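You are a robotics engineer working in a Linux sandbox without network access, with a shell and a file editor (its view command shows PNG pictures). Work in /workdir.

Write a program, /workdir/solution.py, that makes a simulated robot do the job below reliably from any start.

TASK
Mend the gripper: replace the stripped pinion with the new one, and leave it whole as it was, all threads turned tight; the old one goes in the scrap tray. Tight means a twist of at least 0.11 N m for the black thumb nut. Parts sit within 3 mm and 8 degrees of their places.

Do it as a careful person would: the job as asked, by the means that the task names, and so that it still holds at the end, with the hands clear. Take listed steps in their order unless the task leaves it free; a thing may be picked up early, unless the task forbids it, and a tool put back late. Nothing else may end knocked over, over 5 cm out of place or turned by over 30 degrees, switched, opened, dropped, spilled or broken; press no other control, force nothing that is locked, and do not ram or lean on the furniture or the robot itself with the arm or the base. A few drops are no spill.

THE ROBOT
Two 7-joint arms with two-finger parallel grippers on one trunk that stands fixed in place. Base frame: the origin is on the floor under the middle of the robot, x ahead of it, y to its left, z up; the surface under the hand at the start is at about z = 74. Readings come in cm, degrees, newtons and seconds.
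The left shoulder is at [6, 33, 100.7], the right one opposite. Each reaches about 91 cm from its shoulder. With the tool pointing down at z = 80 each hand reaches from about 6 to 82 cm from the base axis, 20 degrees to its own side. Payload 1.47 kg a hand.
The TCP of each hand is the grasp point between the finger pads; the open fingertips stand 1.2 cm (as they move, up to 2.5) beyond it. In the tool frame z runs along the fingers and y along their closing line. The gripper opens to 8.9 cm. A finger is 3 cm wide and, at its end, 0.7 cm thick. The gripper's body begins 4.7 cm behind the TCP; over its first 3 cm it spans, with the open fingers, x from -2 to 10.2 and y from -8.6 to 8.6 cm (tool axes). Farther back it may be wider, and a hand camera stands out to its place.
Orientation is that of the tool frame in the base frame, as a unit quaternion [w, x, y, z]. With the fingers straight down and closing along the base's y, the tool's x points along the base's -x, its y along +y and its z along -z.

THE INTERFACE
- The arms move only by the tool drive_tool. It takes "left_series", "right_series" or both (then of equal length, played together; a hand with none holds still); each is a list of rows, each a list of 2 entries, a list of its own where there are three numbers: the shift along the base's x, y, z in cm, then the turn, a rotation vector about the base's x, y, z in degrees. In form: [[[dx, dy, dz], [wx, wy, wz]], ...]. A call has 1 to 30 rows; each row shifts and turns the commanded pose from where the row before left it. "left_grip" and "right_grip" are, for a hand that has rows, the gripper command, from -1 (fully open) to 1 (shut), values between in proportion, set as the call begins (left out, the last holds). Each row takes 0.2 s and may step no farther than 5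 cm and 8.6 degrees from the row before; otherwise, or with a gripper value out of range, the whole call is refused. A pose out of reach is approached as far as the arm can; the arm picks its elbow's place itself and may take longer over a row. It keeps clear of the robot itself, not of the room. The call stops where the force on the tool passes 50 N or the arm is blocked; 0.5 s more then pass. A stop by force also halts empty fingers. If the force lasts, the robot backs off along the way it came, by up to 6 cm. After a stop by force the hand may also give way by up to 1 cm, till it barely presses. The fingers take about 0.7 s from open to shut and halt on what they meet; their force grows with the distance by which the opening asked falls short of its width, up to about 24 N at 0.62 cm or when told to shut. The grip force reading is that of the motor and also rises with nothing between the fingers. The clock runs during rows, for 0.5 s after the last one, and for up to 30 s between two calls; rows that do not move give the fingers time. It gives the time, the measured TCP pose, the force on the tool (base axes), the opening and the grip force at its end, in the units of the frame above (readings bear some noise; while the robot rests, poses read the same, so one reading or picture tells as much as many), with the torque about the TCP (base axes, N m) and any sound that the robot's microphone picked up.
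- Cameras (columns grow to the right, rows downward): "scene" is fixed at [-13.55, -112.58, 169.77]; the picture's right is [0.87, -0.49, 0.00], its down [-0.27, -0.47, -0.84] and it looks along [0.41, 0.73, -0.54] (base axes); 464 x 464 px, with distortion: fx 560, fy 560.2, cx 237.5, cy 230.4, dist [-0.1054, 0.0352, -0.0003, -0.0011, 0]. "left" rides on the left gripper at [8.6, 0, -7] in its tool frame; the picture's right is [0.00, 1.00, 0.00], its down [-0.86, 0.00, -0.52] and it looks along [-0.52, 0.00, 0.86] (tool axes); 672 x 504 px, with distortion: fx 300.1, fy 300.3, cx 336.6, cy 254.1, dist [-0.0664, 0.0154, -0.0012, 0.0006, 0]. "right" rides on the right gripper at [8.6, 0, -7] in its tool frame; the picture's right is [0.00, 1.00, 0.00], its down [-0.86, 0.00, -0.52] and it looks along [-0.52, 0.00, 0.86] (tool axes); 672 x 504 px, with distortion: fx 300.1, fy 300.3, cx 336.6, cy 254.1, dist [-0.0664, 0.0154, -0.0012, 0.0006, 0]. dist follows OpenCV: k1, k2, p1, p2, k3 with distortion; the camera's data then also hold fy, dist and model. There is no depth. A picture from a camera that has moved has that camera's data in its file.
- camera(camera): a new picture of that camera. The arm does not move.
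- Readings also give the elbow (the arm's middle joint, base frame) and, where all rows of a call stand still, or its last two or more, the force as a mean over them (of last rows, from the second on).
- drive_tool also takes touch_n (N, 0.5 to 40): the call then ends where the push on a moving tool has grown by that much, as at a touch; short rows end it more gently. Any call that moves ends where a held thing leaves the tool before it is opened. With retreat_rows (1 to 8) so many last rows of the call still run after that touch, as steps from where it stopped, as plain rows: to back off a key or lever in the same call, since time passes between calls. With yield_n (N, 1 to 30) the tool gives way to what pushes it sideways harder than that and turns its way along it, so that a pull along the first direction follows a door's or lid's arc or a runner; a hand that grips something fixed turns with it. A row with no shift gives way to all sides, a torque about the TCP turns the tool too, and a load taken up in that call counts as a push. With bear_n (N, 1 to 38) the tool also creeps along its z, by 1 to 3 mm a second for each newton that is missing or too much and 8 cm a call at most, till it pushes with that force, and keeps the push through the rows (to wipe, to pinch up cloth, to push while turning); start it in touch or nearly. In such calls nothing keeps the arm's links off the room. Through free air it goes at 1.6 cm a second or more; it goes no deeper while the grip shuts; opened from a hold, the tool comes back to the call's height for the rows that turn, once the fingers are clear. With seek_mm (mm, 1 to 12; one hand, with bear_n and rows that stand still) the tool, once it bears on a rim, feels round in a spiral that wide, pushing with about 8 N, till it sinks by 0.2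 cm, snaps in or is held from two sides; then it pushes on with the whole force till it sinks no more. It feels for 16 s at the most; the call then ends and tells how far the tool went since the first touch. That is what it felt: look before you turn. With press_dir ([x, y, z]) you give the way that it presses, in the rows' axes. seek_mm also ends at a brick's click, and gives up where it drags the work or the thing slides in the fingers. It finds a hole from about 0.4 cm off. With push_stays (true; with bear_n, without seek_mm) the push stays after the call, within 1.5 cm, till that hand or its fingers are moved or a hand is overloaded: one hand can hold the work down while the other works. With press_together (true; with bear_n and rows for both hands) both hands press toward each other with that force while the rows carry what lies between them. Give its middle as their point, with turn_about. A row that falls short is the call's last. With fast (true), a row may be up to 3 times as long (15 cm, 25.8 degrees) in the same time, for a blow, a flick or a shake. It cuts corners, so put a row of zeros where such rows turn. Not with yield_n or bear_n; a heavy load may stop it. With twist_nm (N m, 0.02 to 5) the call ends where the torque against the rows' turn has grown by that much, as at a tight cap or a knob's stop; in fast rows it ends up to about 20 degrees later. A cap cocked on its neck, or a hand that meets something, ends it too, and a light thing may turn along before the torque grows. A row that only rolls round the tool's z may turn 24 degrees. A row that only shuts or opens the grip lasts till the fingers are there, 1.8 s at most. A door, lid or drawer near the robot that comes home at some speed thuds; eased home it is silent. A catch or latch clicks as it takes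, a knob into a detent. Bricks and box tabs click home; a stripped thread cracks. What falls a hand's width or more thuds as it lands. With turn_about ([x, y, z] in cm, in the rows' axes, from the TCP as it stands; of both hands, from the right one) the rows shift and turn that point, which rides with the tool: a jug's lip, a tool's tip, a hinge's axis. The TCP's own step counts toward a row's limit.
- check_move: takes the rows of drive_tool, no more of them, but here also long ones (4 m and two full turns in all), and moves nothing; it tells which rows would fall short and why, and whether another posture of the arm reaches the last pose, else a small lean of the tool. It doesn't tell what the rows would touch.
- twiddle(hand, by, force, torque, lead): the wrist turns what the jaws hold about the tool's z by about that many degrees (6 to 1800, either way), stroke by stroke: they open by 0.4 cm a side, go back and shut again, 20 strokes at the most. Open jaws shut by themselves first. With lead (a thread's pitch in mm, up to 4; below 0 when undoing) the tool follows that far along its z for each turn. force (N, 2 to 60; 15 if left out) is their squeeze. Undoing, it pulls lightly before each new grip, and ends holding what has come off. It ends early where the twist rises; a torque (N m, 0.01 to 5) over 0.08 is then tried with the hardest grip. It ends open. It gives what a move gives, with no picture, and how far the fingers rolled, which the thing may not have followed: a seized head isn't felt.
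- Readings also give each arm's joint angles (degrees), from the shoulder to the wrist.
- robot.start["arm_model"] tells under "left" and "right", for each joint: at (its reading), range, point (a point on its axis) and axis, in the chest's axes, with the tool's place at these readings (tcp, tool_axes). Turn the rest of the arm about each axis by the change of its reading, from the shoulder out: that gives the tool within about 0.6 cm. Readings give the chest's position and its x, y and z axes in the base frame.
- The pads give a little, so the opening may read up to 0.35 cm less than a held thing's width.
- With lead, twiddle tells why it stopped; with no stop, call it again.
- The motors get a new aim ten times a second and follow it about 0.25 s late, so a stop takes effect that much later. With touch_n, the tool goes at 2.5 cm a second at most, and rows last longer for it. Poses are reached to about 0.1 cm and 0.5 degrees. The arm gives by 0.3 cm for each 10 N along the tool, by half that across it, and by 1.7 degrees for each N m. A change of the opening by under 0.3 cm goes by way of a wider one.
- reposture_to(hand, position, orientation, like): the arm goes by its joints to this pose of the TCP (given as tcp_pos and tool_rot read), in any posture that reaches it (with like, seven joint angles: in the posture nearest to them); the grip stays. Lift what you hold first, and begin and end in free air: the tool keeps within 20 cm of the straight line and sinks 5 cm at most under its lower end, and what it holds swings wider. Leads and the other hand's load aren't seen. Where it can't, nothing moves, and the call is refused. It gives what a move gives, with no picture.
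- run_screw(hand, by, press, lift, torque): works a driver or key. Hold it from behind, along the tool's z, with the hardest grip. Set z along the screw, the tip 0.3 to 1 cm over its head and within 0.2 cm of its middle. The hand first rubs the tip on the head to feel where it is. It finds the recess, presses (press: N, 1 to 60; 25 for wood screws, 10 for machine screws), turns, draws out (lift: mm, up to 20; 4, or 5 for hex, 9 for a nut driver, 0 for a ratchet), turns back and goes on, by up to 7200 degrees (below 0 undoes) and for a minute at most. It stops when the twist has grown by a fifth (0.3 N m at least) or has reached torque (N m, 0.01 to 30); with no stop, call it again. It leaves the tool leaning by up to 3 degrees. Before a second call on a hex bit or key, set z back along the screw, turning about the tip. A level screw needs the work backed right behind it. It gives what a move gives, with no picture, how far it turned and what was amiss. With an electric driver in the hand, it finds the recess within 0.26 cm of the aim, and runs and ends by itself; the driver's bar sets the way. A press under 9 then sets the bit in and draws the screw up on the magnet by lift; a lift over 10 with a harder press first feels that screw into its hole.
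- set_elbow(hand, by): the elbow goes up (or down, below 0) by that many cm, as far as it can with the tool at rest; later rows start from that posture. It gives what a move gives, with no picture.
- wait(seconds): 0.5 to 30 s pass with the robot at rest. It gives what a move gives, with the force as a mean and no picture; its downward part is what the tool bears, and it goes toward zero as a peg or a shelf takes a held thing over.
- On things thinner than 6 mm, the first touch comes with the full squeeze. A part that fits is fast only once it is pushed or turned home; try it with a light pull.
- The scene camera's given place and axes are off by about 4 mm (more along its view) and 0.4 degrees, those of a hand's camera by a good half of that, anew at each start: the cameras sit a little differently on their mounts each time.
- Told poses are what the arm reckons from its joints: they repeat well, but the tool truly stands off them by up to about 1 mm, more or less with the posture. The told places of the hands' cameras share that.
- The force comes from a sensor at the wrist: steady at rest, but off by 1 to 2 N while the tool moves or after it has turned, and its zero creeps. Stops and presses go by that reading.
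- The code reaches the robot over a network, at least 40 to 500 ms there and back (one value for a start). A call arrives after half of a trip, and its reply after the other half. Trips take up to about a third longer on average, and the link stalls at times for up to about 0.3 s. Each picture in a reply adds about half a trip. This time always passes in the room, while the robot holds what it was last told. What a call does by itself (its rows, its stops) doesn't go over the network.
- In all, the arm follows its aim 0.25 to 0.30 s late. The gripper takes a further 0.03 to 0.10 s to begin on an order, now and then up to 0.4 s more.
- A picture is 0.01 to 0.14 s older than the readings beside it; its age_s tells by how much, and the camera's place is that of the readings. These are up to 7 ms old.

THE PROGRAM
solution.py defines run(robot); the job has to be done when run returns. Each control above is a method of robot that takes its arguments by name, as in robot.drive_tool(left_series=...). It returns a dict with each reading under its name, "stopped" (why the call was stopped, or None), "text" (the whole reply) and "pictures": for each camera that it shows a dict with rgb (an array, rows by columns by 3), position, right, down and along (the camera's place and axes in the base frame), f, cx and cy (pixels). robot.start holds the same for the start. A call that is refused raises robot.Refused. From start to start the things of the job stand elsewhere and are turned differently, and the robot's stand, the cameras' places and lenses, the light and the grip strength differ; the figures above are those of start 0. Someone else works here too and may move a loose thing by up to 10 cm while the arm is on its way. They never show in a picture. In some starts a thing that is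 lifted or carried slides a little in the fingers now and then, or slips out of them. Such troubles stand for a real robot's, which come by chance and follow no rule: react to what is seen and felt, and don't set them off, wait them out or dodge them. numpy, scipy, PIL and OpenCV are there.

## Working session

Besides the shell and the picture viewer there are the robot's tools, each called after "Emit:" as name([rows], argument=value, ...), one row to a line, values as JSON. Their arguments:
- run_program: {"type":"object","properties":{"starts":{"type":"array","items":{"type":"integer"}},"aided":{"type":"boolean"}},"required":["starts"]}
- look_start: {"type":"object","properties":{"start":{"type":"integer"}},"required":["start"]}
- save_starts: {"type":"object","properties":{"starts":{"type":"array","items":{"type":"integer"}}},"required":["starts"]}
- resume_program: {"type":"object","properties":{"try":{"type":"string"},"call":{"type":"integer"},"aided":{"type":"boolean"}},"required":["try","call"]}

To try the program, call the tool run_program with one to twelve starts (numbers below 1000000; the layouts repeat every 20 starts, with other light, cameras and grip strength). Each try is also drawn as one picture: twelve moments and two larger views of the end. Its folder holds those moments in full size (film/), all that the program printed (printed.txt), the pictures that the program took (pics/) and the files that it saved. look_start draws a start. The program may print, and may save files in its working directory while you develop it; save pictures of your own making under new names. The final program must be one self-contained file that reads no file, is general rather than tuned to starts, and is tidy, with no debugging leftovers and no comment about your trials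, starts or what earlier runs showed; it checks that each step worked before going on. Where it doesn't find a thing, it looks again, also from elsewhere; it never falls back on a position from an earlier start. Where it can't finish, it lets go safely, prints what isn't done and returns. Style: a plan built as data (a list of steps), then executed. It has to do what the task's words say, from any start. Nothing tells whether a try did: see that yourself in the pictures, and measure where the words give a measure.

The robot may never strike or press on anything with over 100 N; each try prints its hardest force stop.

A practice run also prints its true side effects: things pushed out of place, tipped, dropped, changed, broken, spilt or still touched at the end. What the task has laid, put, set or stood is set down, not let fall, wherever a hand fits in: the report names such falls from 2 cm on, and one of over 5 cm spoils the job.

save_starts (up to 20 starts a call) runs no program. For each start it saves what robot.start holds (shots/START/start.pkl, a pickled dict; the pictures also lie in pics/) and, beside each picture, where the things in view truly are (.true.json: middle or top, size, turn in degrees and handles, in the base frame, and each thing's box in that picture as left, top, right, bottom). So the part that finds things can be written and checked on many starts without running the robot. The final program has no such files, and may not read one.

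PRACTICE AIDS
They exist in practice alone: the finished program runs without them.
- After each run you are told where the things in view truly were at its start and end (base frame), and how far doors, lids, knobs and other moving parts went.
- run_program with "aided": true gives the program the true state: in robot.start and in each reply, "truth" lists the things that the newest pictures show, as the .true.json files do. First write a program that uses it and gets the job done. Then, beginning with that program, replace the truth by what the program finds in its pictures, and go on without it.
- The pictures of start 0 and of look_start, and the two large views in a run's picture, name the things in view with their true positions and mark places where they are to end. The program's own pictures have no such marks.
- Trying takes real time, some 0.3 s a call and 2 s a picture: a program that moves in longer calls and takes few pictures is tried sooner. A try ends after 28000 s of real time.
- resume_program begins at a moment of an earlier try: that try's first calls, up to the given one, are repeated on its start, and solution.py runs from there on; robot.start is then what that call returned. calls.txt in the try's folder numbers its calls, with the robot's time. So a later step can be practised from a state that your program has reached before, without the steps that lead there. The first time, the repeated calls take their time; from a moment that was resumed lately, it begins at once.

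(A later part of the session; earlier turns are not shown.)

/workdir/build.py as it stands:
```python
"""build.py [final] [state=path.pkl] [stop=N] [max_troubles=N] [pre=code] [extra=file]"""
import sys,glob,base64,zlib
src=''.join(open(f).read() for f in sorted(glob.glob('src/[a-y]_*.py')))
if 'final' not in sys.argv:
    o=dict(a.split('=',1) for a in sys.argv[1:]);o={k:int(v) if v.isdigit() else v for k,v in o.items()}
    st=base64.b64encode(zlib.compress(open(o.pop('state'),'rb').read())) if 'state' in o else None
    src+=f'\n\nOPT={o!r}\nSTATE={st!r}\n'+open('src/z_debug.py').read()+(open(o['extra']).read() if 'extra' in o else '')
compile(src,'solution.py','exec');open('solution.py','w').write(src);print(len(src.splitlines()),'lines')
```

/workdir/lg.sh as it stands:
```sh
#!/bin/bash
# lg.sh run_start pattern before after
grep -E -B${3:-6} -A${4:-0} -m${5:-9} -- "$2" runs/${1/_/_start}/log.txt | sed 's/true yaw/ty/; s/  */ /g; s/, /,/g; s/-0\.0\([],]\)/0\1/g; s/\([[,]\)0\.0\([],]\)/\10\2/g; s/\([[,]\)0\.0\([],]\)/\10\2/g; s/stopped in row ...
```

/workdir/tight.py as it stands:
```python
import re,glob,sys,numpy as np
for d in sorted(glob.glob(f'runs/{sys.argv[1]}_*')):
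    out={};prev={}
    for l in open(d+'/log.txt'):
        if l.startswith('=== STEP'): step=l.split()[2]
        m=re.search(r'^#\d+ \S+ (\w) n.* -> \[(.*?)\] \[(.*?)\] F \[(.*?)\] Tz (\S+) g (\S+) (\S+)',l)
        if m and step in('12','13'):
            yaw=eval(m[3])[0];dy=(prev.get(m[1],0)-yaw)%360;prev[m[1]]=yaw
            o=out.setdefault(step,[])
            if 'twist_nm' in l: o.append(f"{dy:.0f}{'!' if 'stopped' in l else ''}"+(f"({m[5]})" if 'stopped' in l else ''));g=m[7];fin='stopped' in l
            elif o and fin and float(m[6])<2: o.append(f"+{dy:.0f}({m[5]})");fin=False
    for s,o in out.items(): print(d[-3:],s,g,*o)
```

```bash
cd /workdir; for r in runs/028_start*; do echo -n "${r:14} "; grep " survey " $r/log.txt | sed -E "s/.*left finger', array\(\[[^,]*,([^,]*),.*right finger', array\(\[[^,]*,([^,]*),.*left nut.*/(\1 \2)/" | tr '\n' ' '; echo; done; python3 tight.py 028 | cut -c1-150; ./lg.sh 028_131 "PRINT While" 16 0 24 | cut -c1-220; grep "identify right nut" runs/028_start131/log.txt | cut -c1-200
```

```text
124     survey [('cover', array([-0.02,  0.02, -0.  ])), ('new pinion', array([-0.02,  0.  ,  0.01])), ('left rack', array([-0.01, -0.05, -0.  ])), ('right rack', array([-0.  ,  0.01, -0.  ])), ('left nut', array([-0.  ,  0.  ,  0.02])), ('right nut', array([-0.01, -0.01,  0.01])), ('left finger', array([-0.08, -0.02,  0.02])), ('right finger', array([-0.04, -0.01,  0.02]))] sup [0.76] 0.9s     survey [('cover', array([-0.03,  0.02,  0.  ])), ('new pinion', array([-0.03,  0.01,  0.  ])), ('left rack', array([-0.01, -0.05, -0.  ])), ('right rack', array([-0.  ,  0.01, -0.  ])), ('left nut', array([-0., -0., -0.])), ('right nut', array([-0.01, -0.01,  0.03])), ('left finger', array([-0.08, -0.02,  0.04])), ('right finger', array([-0.04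, -0.02,  0.03]))] sup [0.82] 0.9s 
125     survey [('cover', array([-0.04, -0.02,  0.01])), ('new pinion', array([-0.01, -0.01,  0.03])), ('left rack', array([-0.  , -0.05, -0.  ])), ('right rack', array([0.01, 0.07, 0.  ])), ('left nut', array([ 0.  ,  0.01, -0.01])), ('right nut', array([ 0.  , -0.01,  0.04])), ('left finger', array([-0.09, -0.  ,  0.04])), ('right finger', array([-0.03,  0.09,  0.07]))] sup [0.91] 0.9s     survey [('cover', array([-0.04, -0.02,  0.  ])), ('new pinion', array([-0.01, -0.01,  0.03])), ('left rack', array([-0.  , -0.05, -0.  ])), ('right rack', array([0.01, 0.07, 0.  ])), ('left nut', array([ 0.  ,  0.  , -0.01])), ('right nut', array([ 0.01, -0.02,  0.04])), ('left finger', array([-0.1 , -0.  ,  0.02])), ('right finger', array([-0.03,  0.07,  0.06]))] sup [0.84] 0.9s 
126     survey [('cover', array([ 0.04, -0.01,  0.  ])), ('new pinion', array([ 0.01, -0.  ,  0.02])), ('left rack', array([0.01, 0.1 , 0.  ])), ('right rack', array([-0.01,  0.02, -0.  ])), ('left nut', array([-0., -0., -0.])), ('right nut', array([-0.  ,  0.02,  0.  ])), ('left finger', array([-0.01,  0.24,  0.05])), ('right finger', array([-0.06,  0.15,  0.01]))] sup [0.84] 0.9s     survey [('cover', array([0.04, 0.01, 0.02])), ('new pinion', array([0.  , 0.  , 0.01])), ('left rack', array([0.01, 0.1 , 0.  ])), ('right rack', array([-0.01,  0.02, -0.  ])), ('left nut', array([-0.  , -0.01,  0.03])), ('right nut', array([-0.  ,  0.01, -0.01])), ('left finger', array([-0.01,  0.09,  0.05])), ('right finger', array([-0.03,  0.13,  0.02]))] sup [0.83] 1.0s     survey [('cover', array([0.04, 0.01, 0.01])), ('new pinion', array([-0.  ,  0.01,  0.01])), ('left rack', array([0.01, 0.1 , 0.  ])), ('right rack', array([-0.01,  0.02, -0.  ])), ('left nut', array([-0.  , -0.  , -0.01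])), ('right nut', array([-0.  ,  0.01, -0.02])), ('left finger', array([-0.02,  0.1 ,  0.04])), ('right finger', array([-0.04,  0.12,  0.01]))] sup [0.76] 0.9s 
127     survey [('cover', array([ 0.04, -0.01, -0.01])), ('new pinion', array([ 0.02,  0.01, -0.  ])), ('left rack', array([0.02, 0.09, 0.  ])), ('right rack', array([ 0.01, -0.04,  0.  ])), ('left nut', array([ 0.01,  0.01, -0.02])), ('right nut', array([-0.  ,  0.  , -0.02])), ('left finger', array([-0.01,  0.27,  0.  ])), ('right finger', array([-0.07,  0.19, -0.03]))] sup [0.85] 0.9s     survey [('cover', array([ 0.04, -0.01, -0.01])), ('new pinion', array([ 0.02, -0.01, -0.01])), ('left rack', array([0.02, 0.09, 0.  ])), ('right rack', array([ 0.01, -0.04,  0.  ])), ('left nut', array([-0.  ,  0.01, -0.03])), ('right nut', array([-0.01,  0.  , -0.01])), ('left finger', array([-0.01,  0.05,  0.01])), ('right finger', array([-0.07,  0.19, -0.03]))] sup [0.84] 0.9s     survey [('cover', array([ 0.04, -0.  , -0.01])), ('new pinion', array([0.02, 0.01, 0.01])), ('left rack', array([0.02, 0.09, 0.  ])), ('right rack', array([ 0.01, -0.04,  0.  ])), ('left nut', array([ 0.  ,  0.01, -0.01])), ('right nut', array([-0., -0., -0.])), ('left finger', array([-0.02,  0.05,  0.01])), ('right finger', array([-0.09, -0.02, -0.03]))] sup [0.86] 1.0s     survey [('cover', array([ 0.04, -0.  , -0.  ])), ('new pinion', array([0.02, 0.02, 0.  ])), ('left rack', array([0.02, 0.09, 0.  ])), ('right rack', array([ 0.01, -0.04,  0.  ])), ('left nut', array([-0.  ,  0.01, -0.03])), ('right nut', array([-0.  , -0.  ,  0.01])), ('left finger', array([-0.01,  0.05,  0.03])), ('right finger', array([-0.1 , -0.01, -0.02]))] sup [0.77] 0.9s 
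128     survey [('cover', array([-0.02,  0.01, -0.01])), ('new pinion', array([-0.  ,  0.  ,  0.01])), ('left rack', array([-0.  ,  0.07,  0.  ])), ('right rack', array([0.01, 0.11, 0.  ])), ('left nut', array([ 0.01, -0.01, -0.03])), ('right nut', array([0.  , 0.  , 0.01])), ('left finger', array([-0.05,  0.01, -0.  ])), ('right finger', array([-0.04,  0.06, -0.  ]))] sup [0.86] 0.8s     survey [('cover', array([-0.02,  0.02, -0.01])), ('new pinion', array([-0.01,  0.01,  0.01])), ('left rack', array([-0.  ,  0.07,  0.  ])), ('right rack', array([0.01, 0.11, 0.  ])), ('left nut', array([ 0.01, -0.01, -0.02])), ('right nut', array([0., 0., 0.])), ('left finger', array([-0.05,  0.02, -0.01])), ('right finger', array([-0.04,  0.04, -0.01]))] sup [0.85] 0.8s 
129     survey [('cover', array([0.  , 0.02, 0.01])), ('new pinion', array([-0.01, -0.01,  0.01])), ('left rack', array([0.01, 0.18, 0.  ])), ('right rack', array([-0.01,  0.25, -0.  ])), ('left nut', array([-0.  , -0.  , -0.01])), ('right nut', array([-0.01,  0.  ,  0.03])), ('left finger', array([-0.03,  0.3 ,  0.01])), ('right finger', array([-0.04,  0.3 ,  0.03]))] sup [0.87] 0.8s     survey [('cover', array([-0.  ,  0.01, -0.01])), ('new pinion', array([0.01, 0.01, 0.01])), ('left rack', array([0.01, 0.18, 0.  ])), ('right rack', array([-0.01,  0.25, -0.  ])), ('left nut', array([ 0.  , -0.  , -0.01])), ('right nut', array([-0.  ,  0.  ,  0.02])), ('left finger', array([-0.04,  0.18, -0.01])), ('right finger', array([-0.05,  0.01,  0.  ]))] sup [0.9] 0.8s     survey [('cover', array([ 0.  ,  0.01, -0.  ])), ('new pinion', array([0.01, 0.01, 0.01])), ('left rack', array([0.01, 0.18, 0.  ])), ('right rack', array([-0.01,  0.25, -0.  ])), ('left nut', array([ 0.  , -0.01, -0.01])), ('right nut', array([-0.  ,  0.  ,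  0.02])), ('left finger', array([-0.03,  0.06,  0.02])), ('right finger', array([-0.05, -0.  ,  0.02]))] sup [0.84] 0.8s     survey [('cover', array([-0.  ,  0.02,  0.  ])), ('new pinion', array([0.  , 0.01, 0.02])), ('left rack', array([0.01, 0.18, 0.  ])), ('right rack', array([-0.01,  0.25, -0.  ])), ('left nut', array([ 0.  , -0.  , -0.01])), ('right nut', array([-0.  ,  0.01,  0.02])), ('left finger', array([-0.04,  0.05,  0.02])), ('right finger', array([-0.04,  0.  ,  0.02]))] sup [0.78] 0.8s 
130     survey [('cover', array([ 0.03, -0.04,  0.01])), ('new pinion', array([0.03, 0.01, 0.01])), ('left rack', array([0.02, 0.02, 0.  ])), ('right rack', array([ 0.01, -0.02,  0.  ])), ('left nut', array([-0.  ,  0.  ,  0.03])), ('right nut', array([-0.  ,  0.  ,  0.01])), ('left finger', array([-0.02,  0.02,  0.02])), ('right finger', array([-0.08, -0.12,  0.01]))] sup [0.77] 0.9s     survey [('cover', array([ 0.02, -0.03,  0.01])), ('new pinion', array([0.04, 0.01, 0.02])), ('left rack', array([0.02, 0.02, 0.  ])), ('right rack', array([ 0.01, -0.02,  0.  ])), ('left nut', array([-0.01,  0.01,  0.04])), ('right nut', array([0.  , 0.01, 0.02])), ('left finger', array([-0.03,  0.02,  0.02])), ('right finger', array([-0.07, -0.12,  0.01]))] sup [0.76] 0.9s 
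131     survey [('cover', array([ 0.02,  0.01, -0.  ])), ('new pinion', array([0.  , 0.02, 0.03])), ('left rack', array([0.01, 0.13, 0.  ])), ('right rack', array([0.02, 0.08, 0.  ])), ('left nut', array([-0.01,  0.01,  0.03])), ('right nut', array([-0.01,  0.  ,  0.03])), ('left finger', array([-0.03,  0.27,  0.06])), ('right finger', array([-0.08,  0.21,  0.04]))] sup [0.8] 0.7s     survey [('cover', array([ 0.03,  0.01, -0.01])), ('new pinion', array([ 0.03, -0.  ,  0.02])), ('left rack', array([0.01, 0.13, 0.  ])), ('right rack', array([0.02, 0.08, 0.  ])), ('left nut', array([-0.  ,  0.  ,  0.03])), ('right nut', array([-0.  , -0.  ,  0.01])), ('left finger', array([-0.03, -0.01,  0.04])), ('right finger', array([-0.08,  0.09,  0.03]))] sup [0.83] 0.7s     survey [('cover', array([0.02, 0.01, 0.  ])), ('new pinion', array([ 0.03, -0.  ,  0.02])), ('left rack', array([0.01, 0.13, 0.  ])), ('right rack', array([0.02, 0.08, 0.  ])), ('left nut', array([-0.  ,  0.  ,  0.03])), ('right nut', array([-0.01,  0.  ,  0.03])), ('left finger', array([-0.03, -0.  ,  0.05])), ('right finger', array([-0.07,  0.09,  0.05]))] sup [0.78] 0.7s 
132     survey [('cover', array([-0.  , -0.04,  0.  ])), ('new pinion', array([0.01, 0.  , 0.01])), ('left rack', array([ 0.01, -0.09,  0.  ])), ('right rack', array([-0.  ,  0.02, -0.  ])), ('left nut', array([-0.01,  0.01,  0.03])), ('right nut', array([-0.  , -0.  ,  0.02])), ('left finger', array([-0.04,  0.03,  0.01])), ('right finger', array([-0.04, -0.05,  0.01]))] sup [0.76] 0.8s     survey [('cover', array([-0.  , -0.04,  0.  ])), ('new pinion', array([0.02, 0.  , 0.01])), ('left rack', array([ 0.01, -0.09,  0.  ])), ('right rack', array([-0.  ,  0.02, -0.  ])), ('left nut', array([-0.01,  0.01,  0.05])), ('right nut', array([-0.  , -0.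  ,  0.01])), ('left finger', array([-0.04,  0.04,  0.01])), ('right finger', array([-0.04, -0.05,  0.  ]))] sup [0.79] 0.8s 
133     survey [('cover', array([ 0.03, -0.01, -0.01])), ('new pinion', array([0.02, 0.01, 0.  ])), ('left rack', array([ 0., -0.,  0.])), ('right rack', array([0.01, 0.05, 0.  ])), ('left nut', array([ 0.  , -0.  ,  0.01])), ('right nut', array([-0.  , -0.  ,  0.01])), ('left finger', array([-0.01,  0.09,  0.02])), ('right finger', array([-0.09,  0.04, -0.01]))] sup [0.92] 0.9s     survey [('cover', array([ 0.04, -0.  , -0.01])), ('new pinion', array([0.02, 0.  , 0.01])), ('left rack', array([ 0., -0.,  0.])), ('right rack', array([0.01, 0.05, 0.  ])), ('left nut', array([ 0.  , -0.  ,  0.01])), ('right nut', array([ 0.  , -0.  ,  0.01])), ('left finger', array([-0.01,  0.1 ,  0.01])), ('right finger', array([-0.1 ,  0.03, -0.01]))] sup [0.84] 0.8s 
134     survey [('cover', array([ 0.03, -0.01,  0.02])), ('new pinion', array([0.02, 0.01, 0.02])), ('left rack', array([0.02, 0.08, 0.  ])), ('right rack', array([ 0.  , -0.03, -0.  ])), ('left nut', array([ 0.  , -0.  , -0.02])), ('right nut', array([0.  , 0.01, 0.02])), ('left finger', array([-0.02,  0.13,  0.02])), ('right finger', array([-0.08,  0.13,  0.02]))] sup [0.87] 0.8s     survey [('cover', array([ 0.03, -0.  ,  0.03])), ('new pinion', array([0.02, 0.01, 0.04])), ('left rack', array([0.02, 0.08, 0.  ])), ('right rack', array([ 0.  , -0.03, -0.  ])), ('left nut', array([ 0.01, -0.  , -0.01])), ('right nut', array([-0.  ,  0.01,  0.02])), ('left finger', array([-0.03,  0.12,  0.05])), ('right finger', array([-0.09,  0.13,  0.04]))] sup [0.7] 0.9s 
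135     survey [('cover', array([ 0.03, -0.02,  0.02])), ('new pinion', array([ 0.01, -0.01,  0.  ])), ('left rack', array([0.01, 0.02, 0.  ])), ('right rack', array([-0.  ,  0.09,  0.  ])), ('left nut', array([-0.01, -0.01,  0.03])), ('right nut', array([-0.01,  0.  ,  0.02])), ('left finger', array([-0.02,  0.12,  0.06])), ('right finger', array([-0.04,  0.23,  0.04]))] sup [0.77] 0.9s     survey [('cover', array([ 0.03, -0.02,  0.01])), ('new pinion', array([ 0.02,  0.01, -0.01])), ('left rack', array([0.01, 0.02, 0.  ])), ('right rack', array([-0.  ,  0.09,  0.  ])), ('left nut', array([-0.01, -0.  ,  0.01])), ('right nut', array([-0.  ,  0.  , -0.02])), ('left finger', array([-0.02,  0.05,  0.03])), ('right finger', array([-0.08, -0.01,  0.  ]))] sup [0.77] 0.9s     survey [('cover', array([ 0.03, -0.01,  0.  ])), ('new pinion', array([0.03, 0.01, 0.02])), ('left rack', array([0.01, 0.02, 0.  ])), ('right rack', array([-0.  ,  0.09,  0.  ])), ('left nut', array([-0., -0.,  0.])), ('right nut', array([-0.  ,  0.  , -0.02])), ('left finger', array([-0.02,  0.05,  0.01])), ('right finger', array([-0.08, -0.01, -0.01]))] sup [0.79] 0.7s 
124 12 27.9 134 133 133 133 133 133 132 133 133 133 134 132 133 133 133 94!(-0.06) +38(0.17) 23!(0.0) +70(0.12) 23!(-0.03)
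124 13 27.9 101 102 101 103 103 102 103 103 104 104 104 105 105 105 105 106 105 106 106 106 48!(-0.01) +58(0.14) 8!(-0.04) +70(0.08) 9!(-0.03)
125 12 26.5 135 135 135 136 136 135 135 135 135 135 135 135 135 135 135 119!(-0.06) +15(0.21) 1!(-0.09) +70(0.16) 7!(-0.03)
125 13 26.5 116 116 116 116 116 117 117 117 117 117 117 117 118 119 118 119 118 119 28!(-0.07) +70(0.08) 3!(-0.06) +70(0.07) 1!(-0.1)
126 12 27.9 132 132 132 132 132 132 131 132 132 132 132 132 132 131 131 120!(-0.1) +11(0.17) 1!(-0.01) +70(-0.02) 1!(0.01)
126 13 27.9 104 105 105 105 105 105 105 105 105 105 105 106 106 106 105 106 106 106 107 106 29!(-0.02) +70(0.09) 1!(0.0) +70(-0.05) 1!(0.05)
127 12 28.0 130 132 133 133 133 132 133 133 134 134 133 134 134 134 134 134 22!(-0.04) +70(0.14) 1!(-0.04) +70(0.06) 1!(0.04)
127 13 28.0 120 120 120 120 120 120 121 121 121 121 121 120 121 121 121 121 121 85!(-0.08) +36(0.22) 1!(-0.04) +70(0.06) 1!(0.01)
128 12 23.0 132 131 131 132 132 131 131 131 131 131 131 132 131 131 131 131 70!(-0.05) +62(0.08) 27!(-0.01) +70(0.01) 28!(-0.05)
128 13 23.0 106 106 105 105 106 105 106 106 106 106 106 106 106 106 106 107 107 106 106 106 29!(-0.08) +69(0.13) 2!(0.0) +70(0.04) 1!(0.05)
129 12 20.9 135 135 135 136 135 136 136 135 135 135 136 135 136 135 136 123!(-0.05) +12(0.18) 1!(0.04) +70(0.09) 2!(0.03)
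129 13 20.9 93 94 94 94 94 94 94 94 94 94 94 93 94 94 94 94 94 94 94 94 95 94 94 94 16!(-0.09) +70(0.05) 25!(-0.02) +70(0.03) 27!(0.0)
130 12 27.5 118 118 119 118 118 118 119 118 119 120 119 120 120 120 120 120 120 115!(0.01) +5(0.19) 2!(-0.06) +70(0.1) 3!(-0.04)
130 13 27.5 124 124 125 125 125 125 124 125 125 125 125 126 126 125 124 126 126 14!(0.01) +70(0.16) 21!(-0.08) +70(0.1) 22!(-0.06)
131 12 27.8 124 123 123 123 122 122 122 123 122 122 122 123 122 123 121 122 122 64!(-0.1) +57(0.0) 1!(0.01) +70(0.11) 2!(0.01)
131 13 27.8 114 116 116 116 116 116 118 118 118 120 120 120 120 121 121 121 121 117!(-0.06) +4(0.2) 22!(-0.16) +70(0.19) 1!(-0.07)
132 12 23.8 126 127 127 127 127 127 127 127 127 127 128 127 127 127 127 128 113!(-0.09) +13(0.14) 35!(-0.01) +70(0.09) 3!(-0.04)
132 13 23.8 112 114 114 114 114 114 114 114 114 114 114 114 114 114 114 114 114 114 114 36!(-0.11) +69(0.13) 3!(0.02) +70(0.07) 4!(-0.02)
133 12 22.2 133 134 133 134 133 133 134 135 135 135 135 135 135 135 135 108!(-0.08) +27(0.14) 31!(0.04) +70(0.09) 32!(-0.03)
133 13 22.2 110 110 110 111 111 111 110 110 110 110 110 110 111 110 111 110 110 110 111 92!(-0.07) +17(0.14) 16!(0.01) +70(0.08) 18!(-0.02)
134 12 28.5 135 135 136 135 135 135 136 136 135 135 135 136 135 135 135 100!(-0.05) +34(0.08) 25!(-0.02) +70(0.11) 26!(-0.05)
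134 13 28.5 95 95 96 96 95 95 95 95 96 96 96 96 95 97 96 96 96 96 96 97 98 97 97 62!(-0.11) +36(0.08) 33!(-0.02) +65(0.1) 1!(-0.02)
135 12 27.5 111 110 110 110 110 110 110 110 110 110 110 111 110 111 110 111 110 111 111 37!(-0.07) +70(0.18) 9!(-0.08) +70(0.07) 11!(-0.05)
135 13 27.5 120 121 121 121 121 122 121 121 121 121 121 121 122 121 121 122 122 74!(-0.04) +46(0.09) 1!(-0.09) +70(0.02) 1!(-0.04)
#431 885.2 r n11 d[11.14,9.16,6.7,0.13,-0.13,45.73] -> [46.11,-1.9,86.06] [135.3,-0.2,-0.2] F [-0.4,-0.5,-0.3] Tz 0.01 g 1.45 27.8 j7 92.6 
#432 camera right
 sight_load right nut [ 0.21 -0.05 -2.71 180. -0.04 -0.15] now 0.83 sup [0.84]
 sight gripper body True [43.74 3.11 74.78 0.47 0.07 0.01] sup [0.8]
#433 887.5 r n5 d[0.15,0.01,-1.78,-0.07,0.03,0.06] -> [46.17,-1.83,84.3] [135.2,-0.1,-0.1] F [-0.1,0.1,-0.1] Tz 0.01 g 1.45 27.8 j7 93.8 
#434 camera right
 sight_load right nut [ 0.21 -0.05 -2.71 180. -0.04 -0.15] now 0.73 sup [0.72]
 sight gripper body True [43.74 3.07 74.77 0.43 0.05 0.06] sup [0.91]
#435 889.6 r n4 d[0.01,-0.06,-0.37,0.04,-0.05,0.05] -> [46.19,-1.96,83.88] [135.2,-0.1,-0.1] F [-0.2,0.1,-0.1] Tz 0.02 g 1.45 27.7 j7 93.9 
#436 891.9 r n15 d[0,0.02,-1.33,0.01,-0.04,0.08] {touch_n: 2.5} -> [46.19,-1.93,83.42] [135.2,-0.1,-0.1] F [0.1,-0.4,0.4] Tz -0.02 g 1.45 28.1 j7 94.3 row 8: TOUCH
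#437 894.0 r n7 d[-0.17,-0.03,-0.1,-0.1,0.09,-45.15] -> [46.04,-1.91,83.42] [90.3,0.2,0.1] F [-0.3,-0.1,2.8] Tz -0.01 g 1.45 27.9 j7 136.4 
#438 895.1 r n1 d[0,0,0,0,0,0] {grip: 0.33} -> [46.03,-1.92,83.31] [90.3,0.2,0.1] F [0.3,0,-0.4] Tz -0.02 g 2.97 0.1 j7 136.4 
#439 896.9 r n5 d[0.06,0.23,5.55,0.06,-0.03,0.06] -> [46.11,-1.69,88.81] [90.3,0,0] F [0.2,0.1,-0.2] Tz -0.02 g 2.97 0.1 j7 133.7 
#440 camera right
 sight gripper body True [43.76 3.11 74.77 0.42 0.03 -0.02] sup [0.82]
 sight right nut False [-0. -0.01 0.55 89.89 -0.34 -0.18] sup [0.12]
PRINT While trying to fit and tighten the right nut: the right nut is not where it was
    identify right nut True False [ 47.18 -12.37  74.76  -0.22   0.08  -0.11] tilt 0 rel [  3.42 -15.47  -0.01]  sup [0.29, 0.3, 0.7, 0.71, 0.71, 0.71, 0.71, 0.72] 20.4s
    identify right nut True False [ 47.2  -12.3   74.84  -0.36   0.08   0.89] tilt 1 rel [  3.43 -15.41   0.07]  sup [0.44, 0.49, 0.53, 0.78, 0.79, 0.79, 0.8, 0.8] 13.5s
```

```bash
cd /workdir && for n in 134 135; do ./lg.sh 028_$n "PRINT While" 30 0 40 | cut -c1-200 | grep -v "camera"; echo; done
```

```text
 sight new pinion True [ 0.01 0. 0.08 -0. 0.03 -0.02] sup [0.89]
#281 594.9 l n13 d[0.03,-0.02,-1.6,0,-0.09,-74.69] -> [43.37,12.92,86.76] [179.0,-0.1,0.1] F [0,0,-0.1] Tz 0.01 g 2.96 0.0 j7 27.0 
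#282 596.3 l n1 d[0,0,0,0,0,0] {grip: -1.0} -> [43.36,12.93,86.77] [179.0,-0.1,0.1] F [-0.2,0.1,0] Tz 0.01 g 8.85 0.0 j7 27.0 
 sight gripper body True [43.4 12.9 74.77 -0.91 -0.11 -0.01] sup [0.92]
 sight left rack True [ 0.02 -0.36 -0. 0.17 0.55 0.01] sup [0.83]
 sight right rack True [ 0.03 0.23 0. 0.43 -0.15 -0.03] sup [0.78]
#284 600.8 l n14 d[0.04,-0.01,1.53,0.06,0,89.98] -> [43.35,12.95,88.32] [-90.8,0.1,-0.1] F [0,0.1,0.1] Tz -0.01 g 8.85 0.0 j7 117.3 
#285 602.2 l n1 d[0,0,0,0,0,0] {grip: 0.33} -> [43.35,12.95,88.32] [-90.8,0.1,-0.1] F [0.1,0.1,0] Tz 0.0 g 3.0 0.1 j7 117.3 
 sight gripper body True [43.36 12.92 74.77 -0.95 -0.02 -0.02] sup [0.91]
 sight new pinion True [ 0. -0. 0.05 0. -0. 0.01] sup [0.85]
#287 604.8 l n3 d[-0.02,0,-2.14,-0.03,-0.03,2.38] {touch_n: 7} -> [43.35,12.94,86.2] [-88.5,0,0] F [0.2,0,0] Tz 0.01 g 3.0 0.1 j7 119.7 
#288 607.6 l n10 d[0,0,-3.39,0,0,0] {touch_n: 4} -> [43.27,12.95,82.72] [-88.5,0,0] F [-0.2,0,0] Tz 0.01 g 3.0 0.1 j7 120.3 
#289 609.0 l n1 d[0,0,0,0,0,0] {grip: 1.0} -> [43.29,12.95,82.74] [-88.5,0,0] F [0.1,0.1,0.1] Tz 0.0 g 1.52 28.2 j7 120.3 
 hold new pinion [ 0.12 0.04 -3.72 75.25 0.03 0.04] sup [0.78]
#291 612.2 l n9 d[0,0,1.9,0,0,0] {touch_n: 5} -> [43.3,12.95,84.65] [-88.5,0,0] F [0,0.1,-0.9] Tz 0.0 g 1.52 27.9 j7 119.9 
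#292 check every row is in reach
 parking_place [-15.76 13.08 0.01 -90. ] sup []
#293 616.6 l n15 d[-15.8,13.21,-2.67,-0.05,0,-1.51] -> [27.43,26.17,81.95] [-90.2,0,-0.2] F [0.4,0.1,-0.7] Tz -0.01 g 1.52 28.4 j7 108.5 
 sight_load new pinion [ 0.12 0.04 -3.72 75.25 0.03 0.04] now 0.75 sup [0.74]
#295 618.4 l n2 d[0.05,-0.02,0,-0.02,-0.06,0.06] -> [27.54,26.1,81.97] [-90.2,0,-0.2] F [-0.2,-0.1,-0.7] Tz 0.0 g 1.52 28.1 j7 108.6 
#296 620.6 l n7 d[0.01,0.01,-2.78,-0.02,-0.06,0.06] {touch_n: 4} -> [27.48,26.13,79.25] [-90.2,-0.2,0] F [-0.1,0.1,-0.3] Tz 0.0 g 1.52 27.8 j7 108.4 
#297 623.5 l n17 d[0,0,-1.5,0,0,0] {touch_n: 2} -> [27.51,26.12,78.54] [-90.2,-0.1,0.1] F [0.1,0,0] Tz 0.0 g 1.52 27.7 j7 108.3 row 10: TOUCH
#298 624.7 l n1 d[0,0,0,0,0,0] {grip: 0.33} -> [27.51,26.12,78.54] [-90.2,-0.2,0] F [0,-0.1,-0.1] Tz 0.0 g 3.04 0.0 j7 108.3 
#299 626.6 l n5 d[0,0,5.5,0,0,0] -> [27.48,26.1,84.04] [-90.2,-0.2,0] F [-0.1,-0.2,-0.3] Tz 0.0 g 3.04 0.1 j7 108.1 
 sight new pinion True [ 27.6 26.08 74.77 -14.68 -0.01 -0.01] sup [0.85]
PRINT While trying to fit the new pinion: the pinion does not mesh evenly with the racks

 sight new pinion True [ 0.03 -0.01 0.02 0. 0.07 0.04] sup [0.87]
#294 549.7 l n12 d[-0.01,0,-1.41,-0.02,-0.12,-74.38] -> [42.92,-1.79,86.66] [179.7,0.1,0.1] F [0.7,-0.5,0.4] Tz -0.01 g 2.97 0.1 j7 48.4 
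#295 550.9 l n1 d[0,0,0,0,0,0] {grip: -1.0} -> [42.91,-1.78,86.65] [179.7,0.1,0.1] F [0.6,-0.6,0.5] Tz -0.01 g 8.89 0.0 j7 48.4 
 sight gripper body True [43. -1.76 74.74 -0.66 0.02 0.07] sup [0.94]
 sight left rack True [ 0.02 -0.35 -0. 0.01 0.88 0. ] sup [0.85]
 sight right rack True [ 0.03 0.3 0. 0.46 -0.18 -0.03] sup [0.74]
#297 554.8 l n14 d[0.09,-0.01,1.5,0,0.06,89.88] -> [43.05,-1.75,88.22] [-90.5,0.2,0] F [-0.7,-0.2,-0.4] Tz 0.01 g 8.89 0.1 j7 135.3 
#298 556.0 l n1 d[0,0,0,0,0,0] {grip: 0.33} -> [43.05,-1.74,88.21] [-90.5,0.2,0] F [-0.7,-0.1,-0.3] Tz 0.01 g 2.97 0.0 j7 135.2 
 sight gripper body True [42.96 -1.76 74.75 -0.74 0.03 0.07] sup [0.93]
 sight new pinion True [ 0.02 -0. 0.03 0. 0.07 0.02] sup [0.81]
#300 558.1 l n3 d[-0.06,0.01,-2.09,-0.06,0,3.91] {touch_n: 7} -> [42.99,-1.77,86.06] [-86.9,0.1,-0.1] F [0,0,0.1] Tz 0.0 g 2.97 0.1 j7 139.2 
#301 560.7 l n10 d[0,0,-3.39,0,0,0] {touch_n: 4} -> [43.02,-1.77,82.64] [-86.9,0.1,-0.1] F [0.1,0,0] Tz -0.01 g 2.97 0.0 j7 140.0 
#302 561.7 l n1 d[0,0,0,0,0,0] {grip: 1.0} -> [43.01,-1.76,82.73] [-86.9,0.1,-0.1] F [-0.3,0.3,-0.1] Tz -0.01 g 1.52 27.6 j7 139.9 
 hold new pinion [ 0.14 0.04 -3.74 75.94 -0.07 0. ] sup [0.77]
#304 564.3 l n9 d[0,0,1.9,0,0,0] {touch_n: 5} -> [43.03,-1.76,84.59] [-86.9,0.1,-0.1] F [-0.2,-0.1,-0.9] Tz 0.0 g 1.52 28.0 j7 139.5 
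#305 check every row is in reach
 parking_place [ -7.26 14.26 0.02 -90. ] sup []
#306 567.9 l n13 d[-7.32,14.4,-2.61,0.01,0,-3.32] -> [35.59,12.7,81.95] [-89.8,0,0] F [-0.2,-0.3,-0.2] Tz 0.01 g 1.52 28.6 j7 123.6 
 sight_load new pinion [ 0.14 0.04 -3.74 75.94 -0.07 0. ] now 0.73 sup [0.72]
#308 569.1 l n2 d[0.03,-0.03,0,0.01,0,-0.06] -> [35.68,12.62,81.97] [-89.8,0,0] F [0,-0.2,-0.1] Tz 0.0 g 1.52 28.3 j7 123.7 
#309 571.1 l n7 d[-0.01,0.01,-2.77,0.01,0,-0.06] {touch_n: 4} -> [35.68,12.62,79.19] [-89.8,0,0] F [0,-0.1,-0.9] Tz 0.0 g 1.52 28.0 j7 124.7 
#310 573.8 l n17 d[0,0,-1.5,0,0,0] {touch_n: 2} -> [35.64,12.62,78.52] [-89.8,0,0] F [0.1,0,0.5] Tz 0.0 g 1.52 27.9 j7 125.0 row 10: TOUCH
#311 575.2 l n1 d[0,0,0,0,0,0] {grip: 0.33} -> [35.64,12.62,78.52] [-89.8,0,0] F [0.1,0,0.3] Tz 0.0 g 3.04 0.1 j7 125.0 
#312 576.8 l n5 d[0,0,5.5,0,0,0] -> [35.66,12.6,84.02] [-89.8,0,0] F [-0.2,0,0.2] Tz 0.0 g 3.04 0.1 j7 123.2 
 sight new pinion True [ 35.72 12.56 74.76 -14.19 0. -0.01] sup [0.89]
PRINT While trying to fit the new pinion: the pinion does not mesh evenly with the racks
```

```bash
cd /workdir && ls && python3 build.py final && wc solution.py && awk 'length>120' solution.py
```

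```text
a.txt
b.txt
bodymove.py
build.py
cam.py
dev.py
ed.py
geomfit.py
geomfit_shapes.py
last.sh
lg.sh
lib0.py
mock.py
mont.py
mounts.pkl
nutrel.py
o.png
o0.txt
offs027.py
phase2.py
pics
r118.py
regress.py
replay.py
runs
scan.py
shots
skew.py
solution.py
solution_027.py
src
src_013
src_015
src_021
src_022
src_024
src_025
src_026
src_027
src_028
stage.py
start0
t1.py
t10.py
t11.py
t12.py
t13.py
t2.py
t3.py
t4.py
t5.py
t6.py
t7.py
t8.py
t9.py
tight.py
v
1797 lines
 1797 10240 87816 solution.py
```

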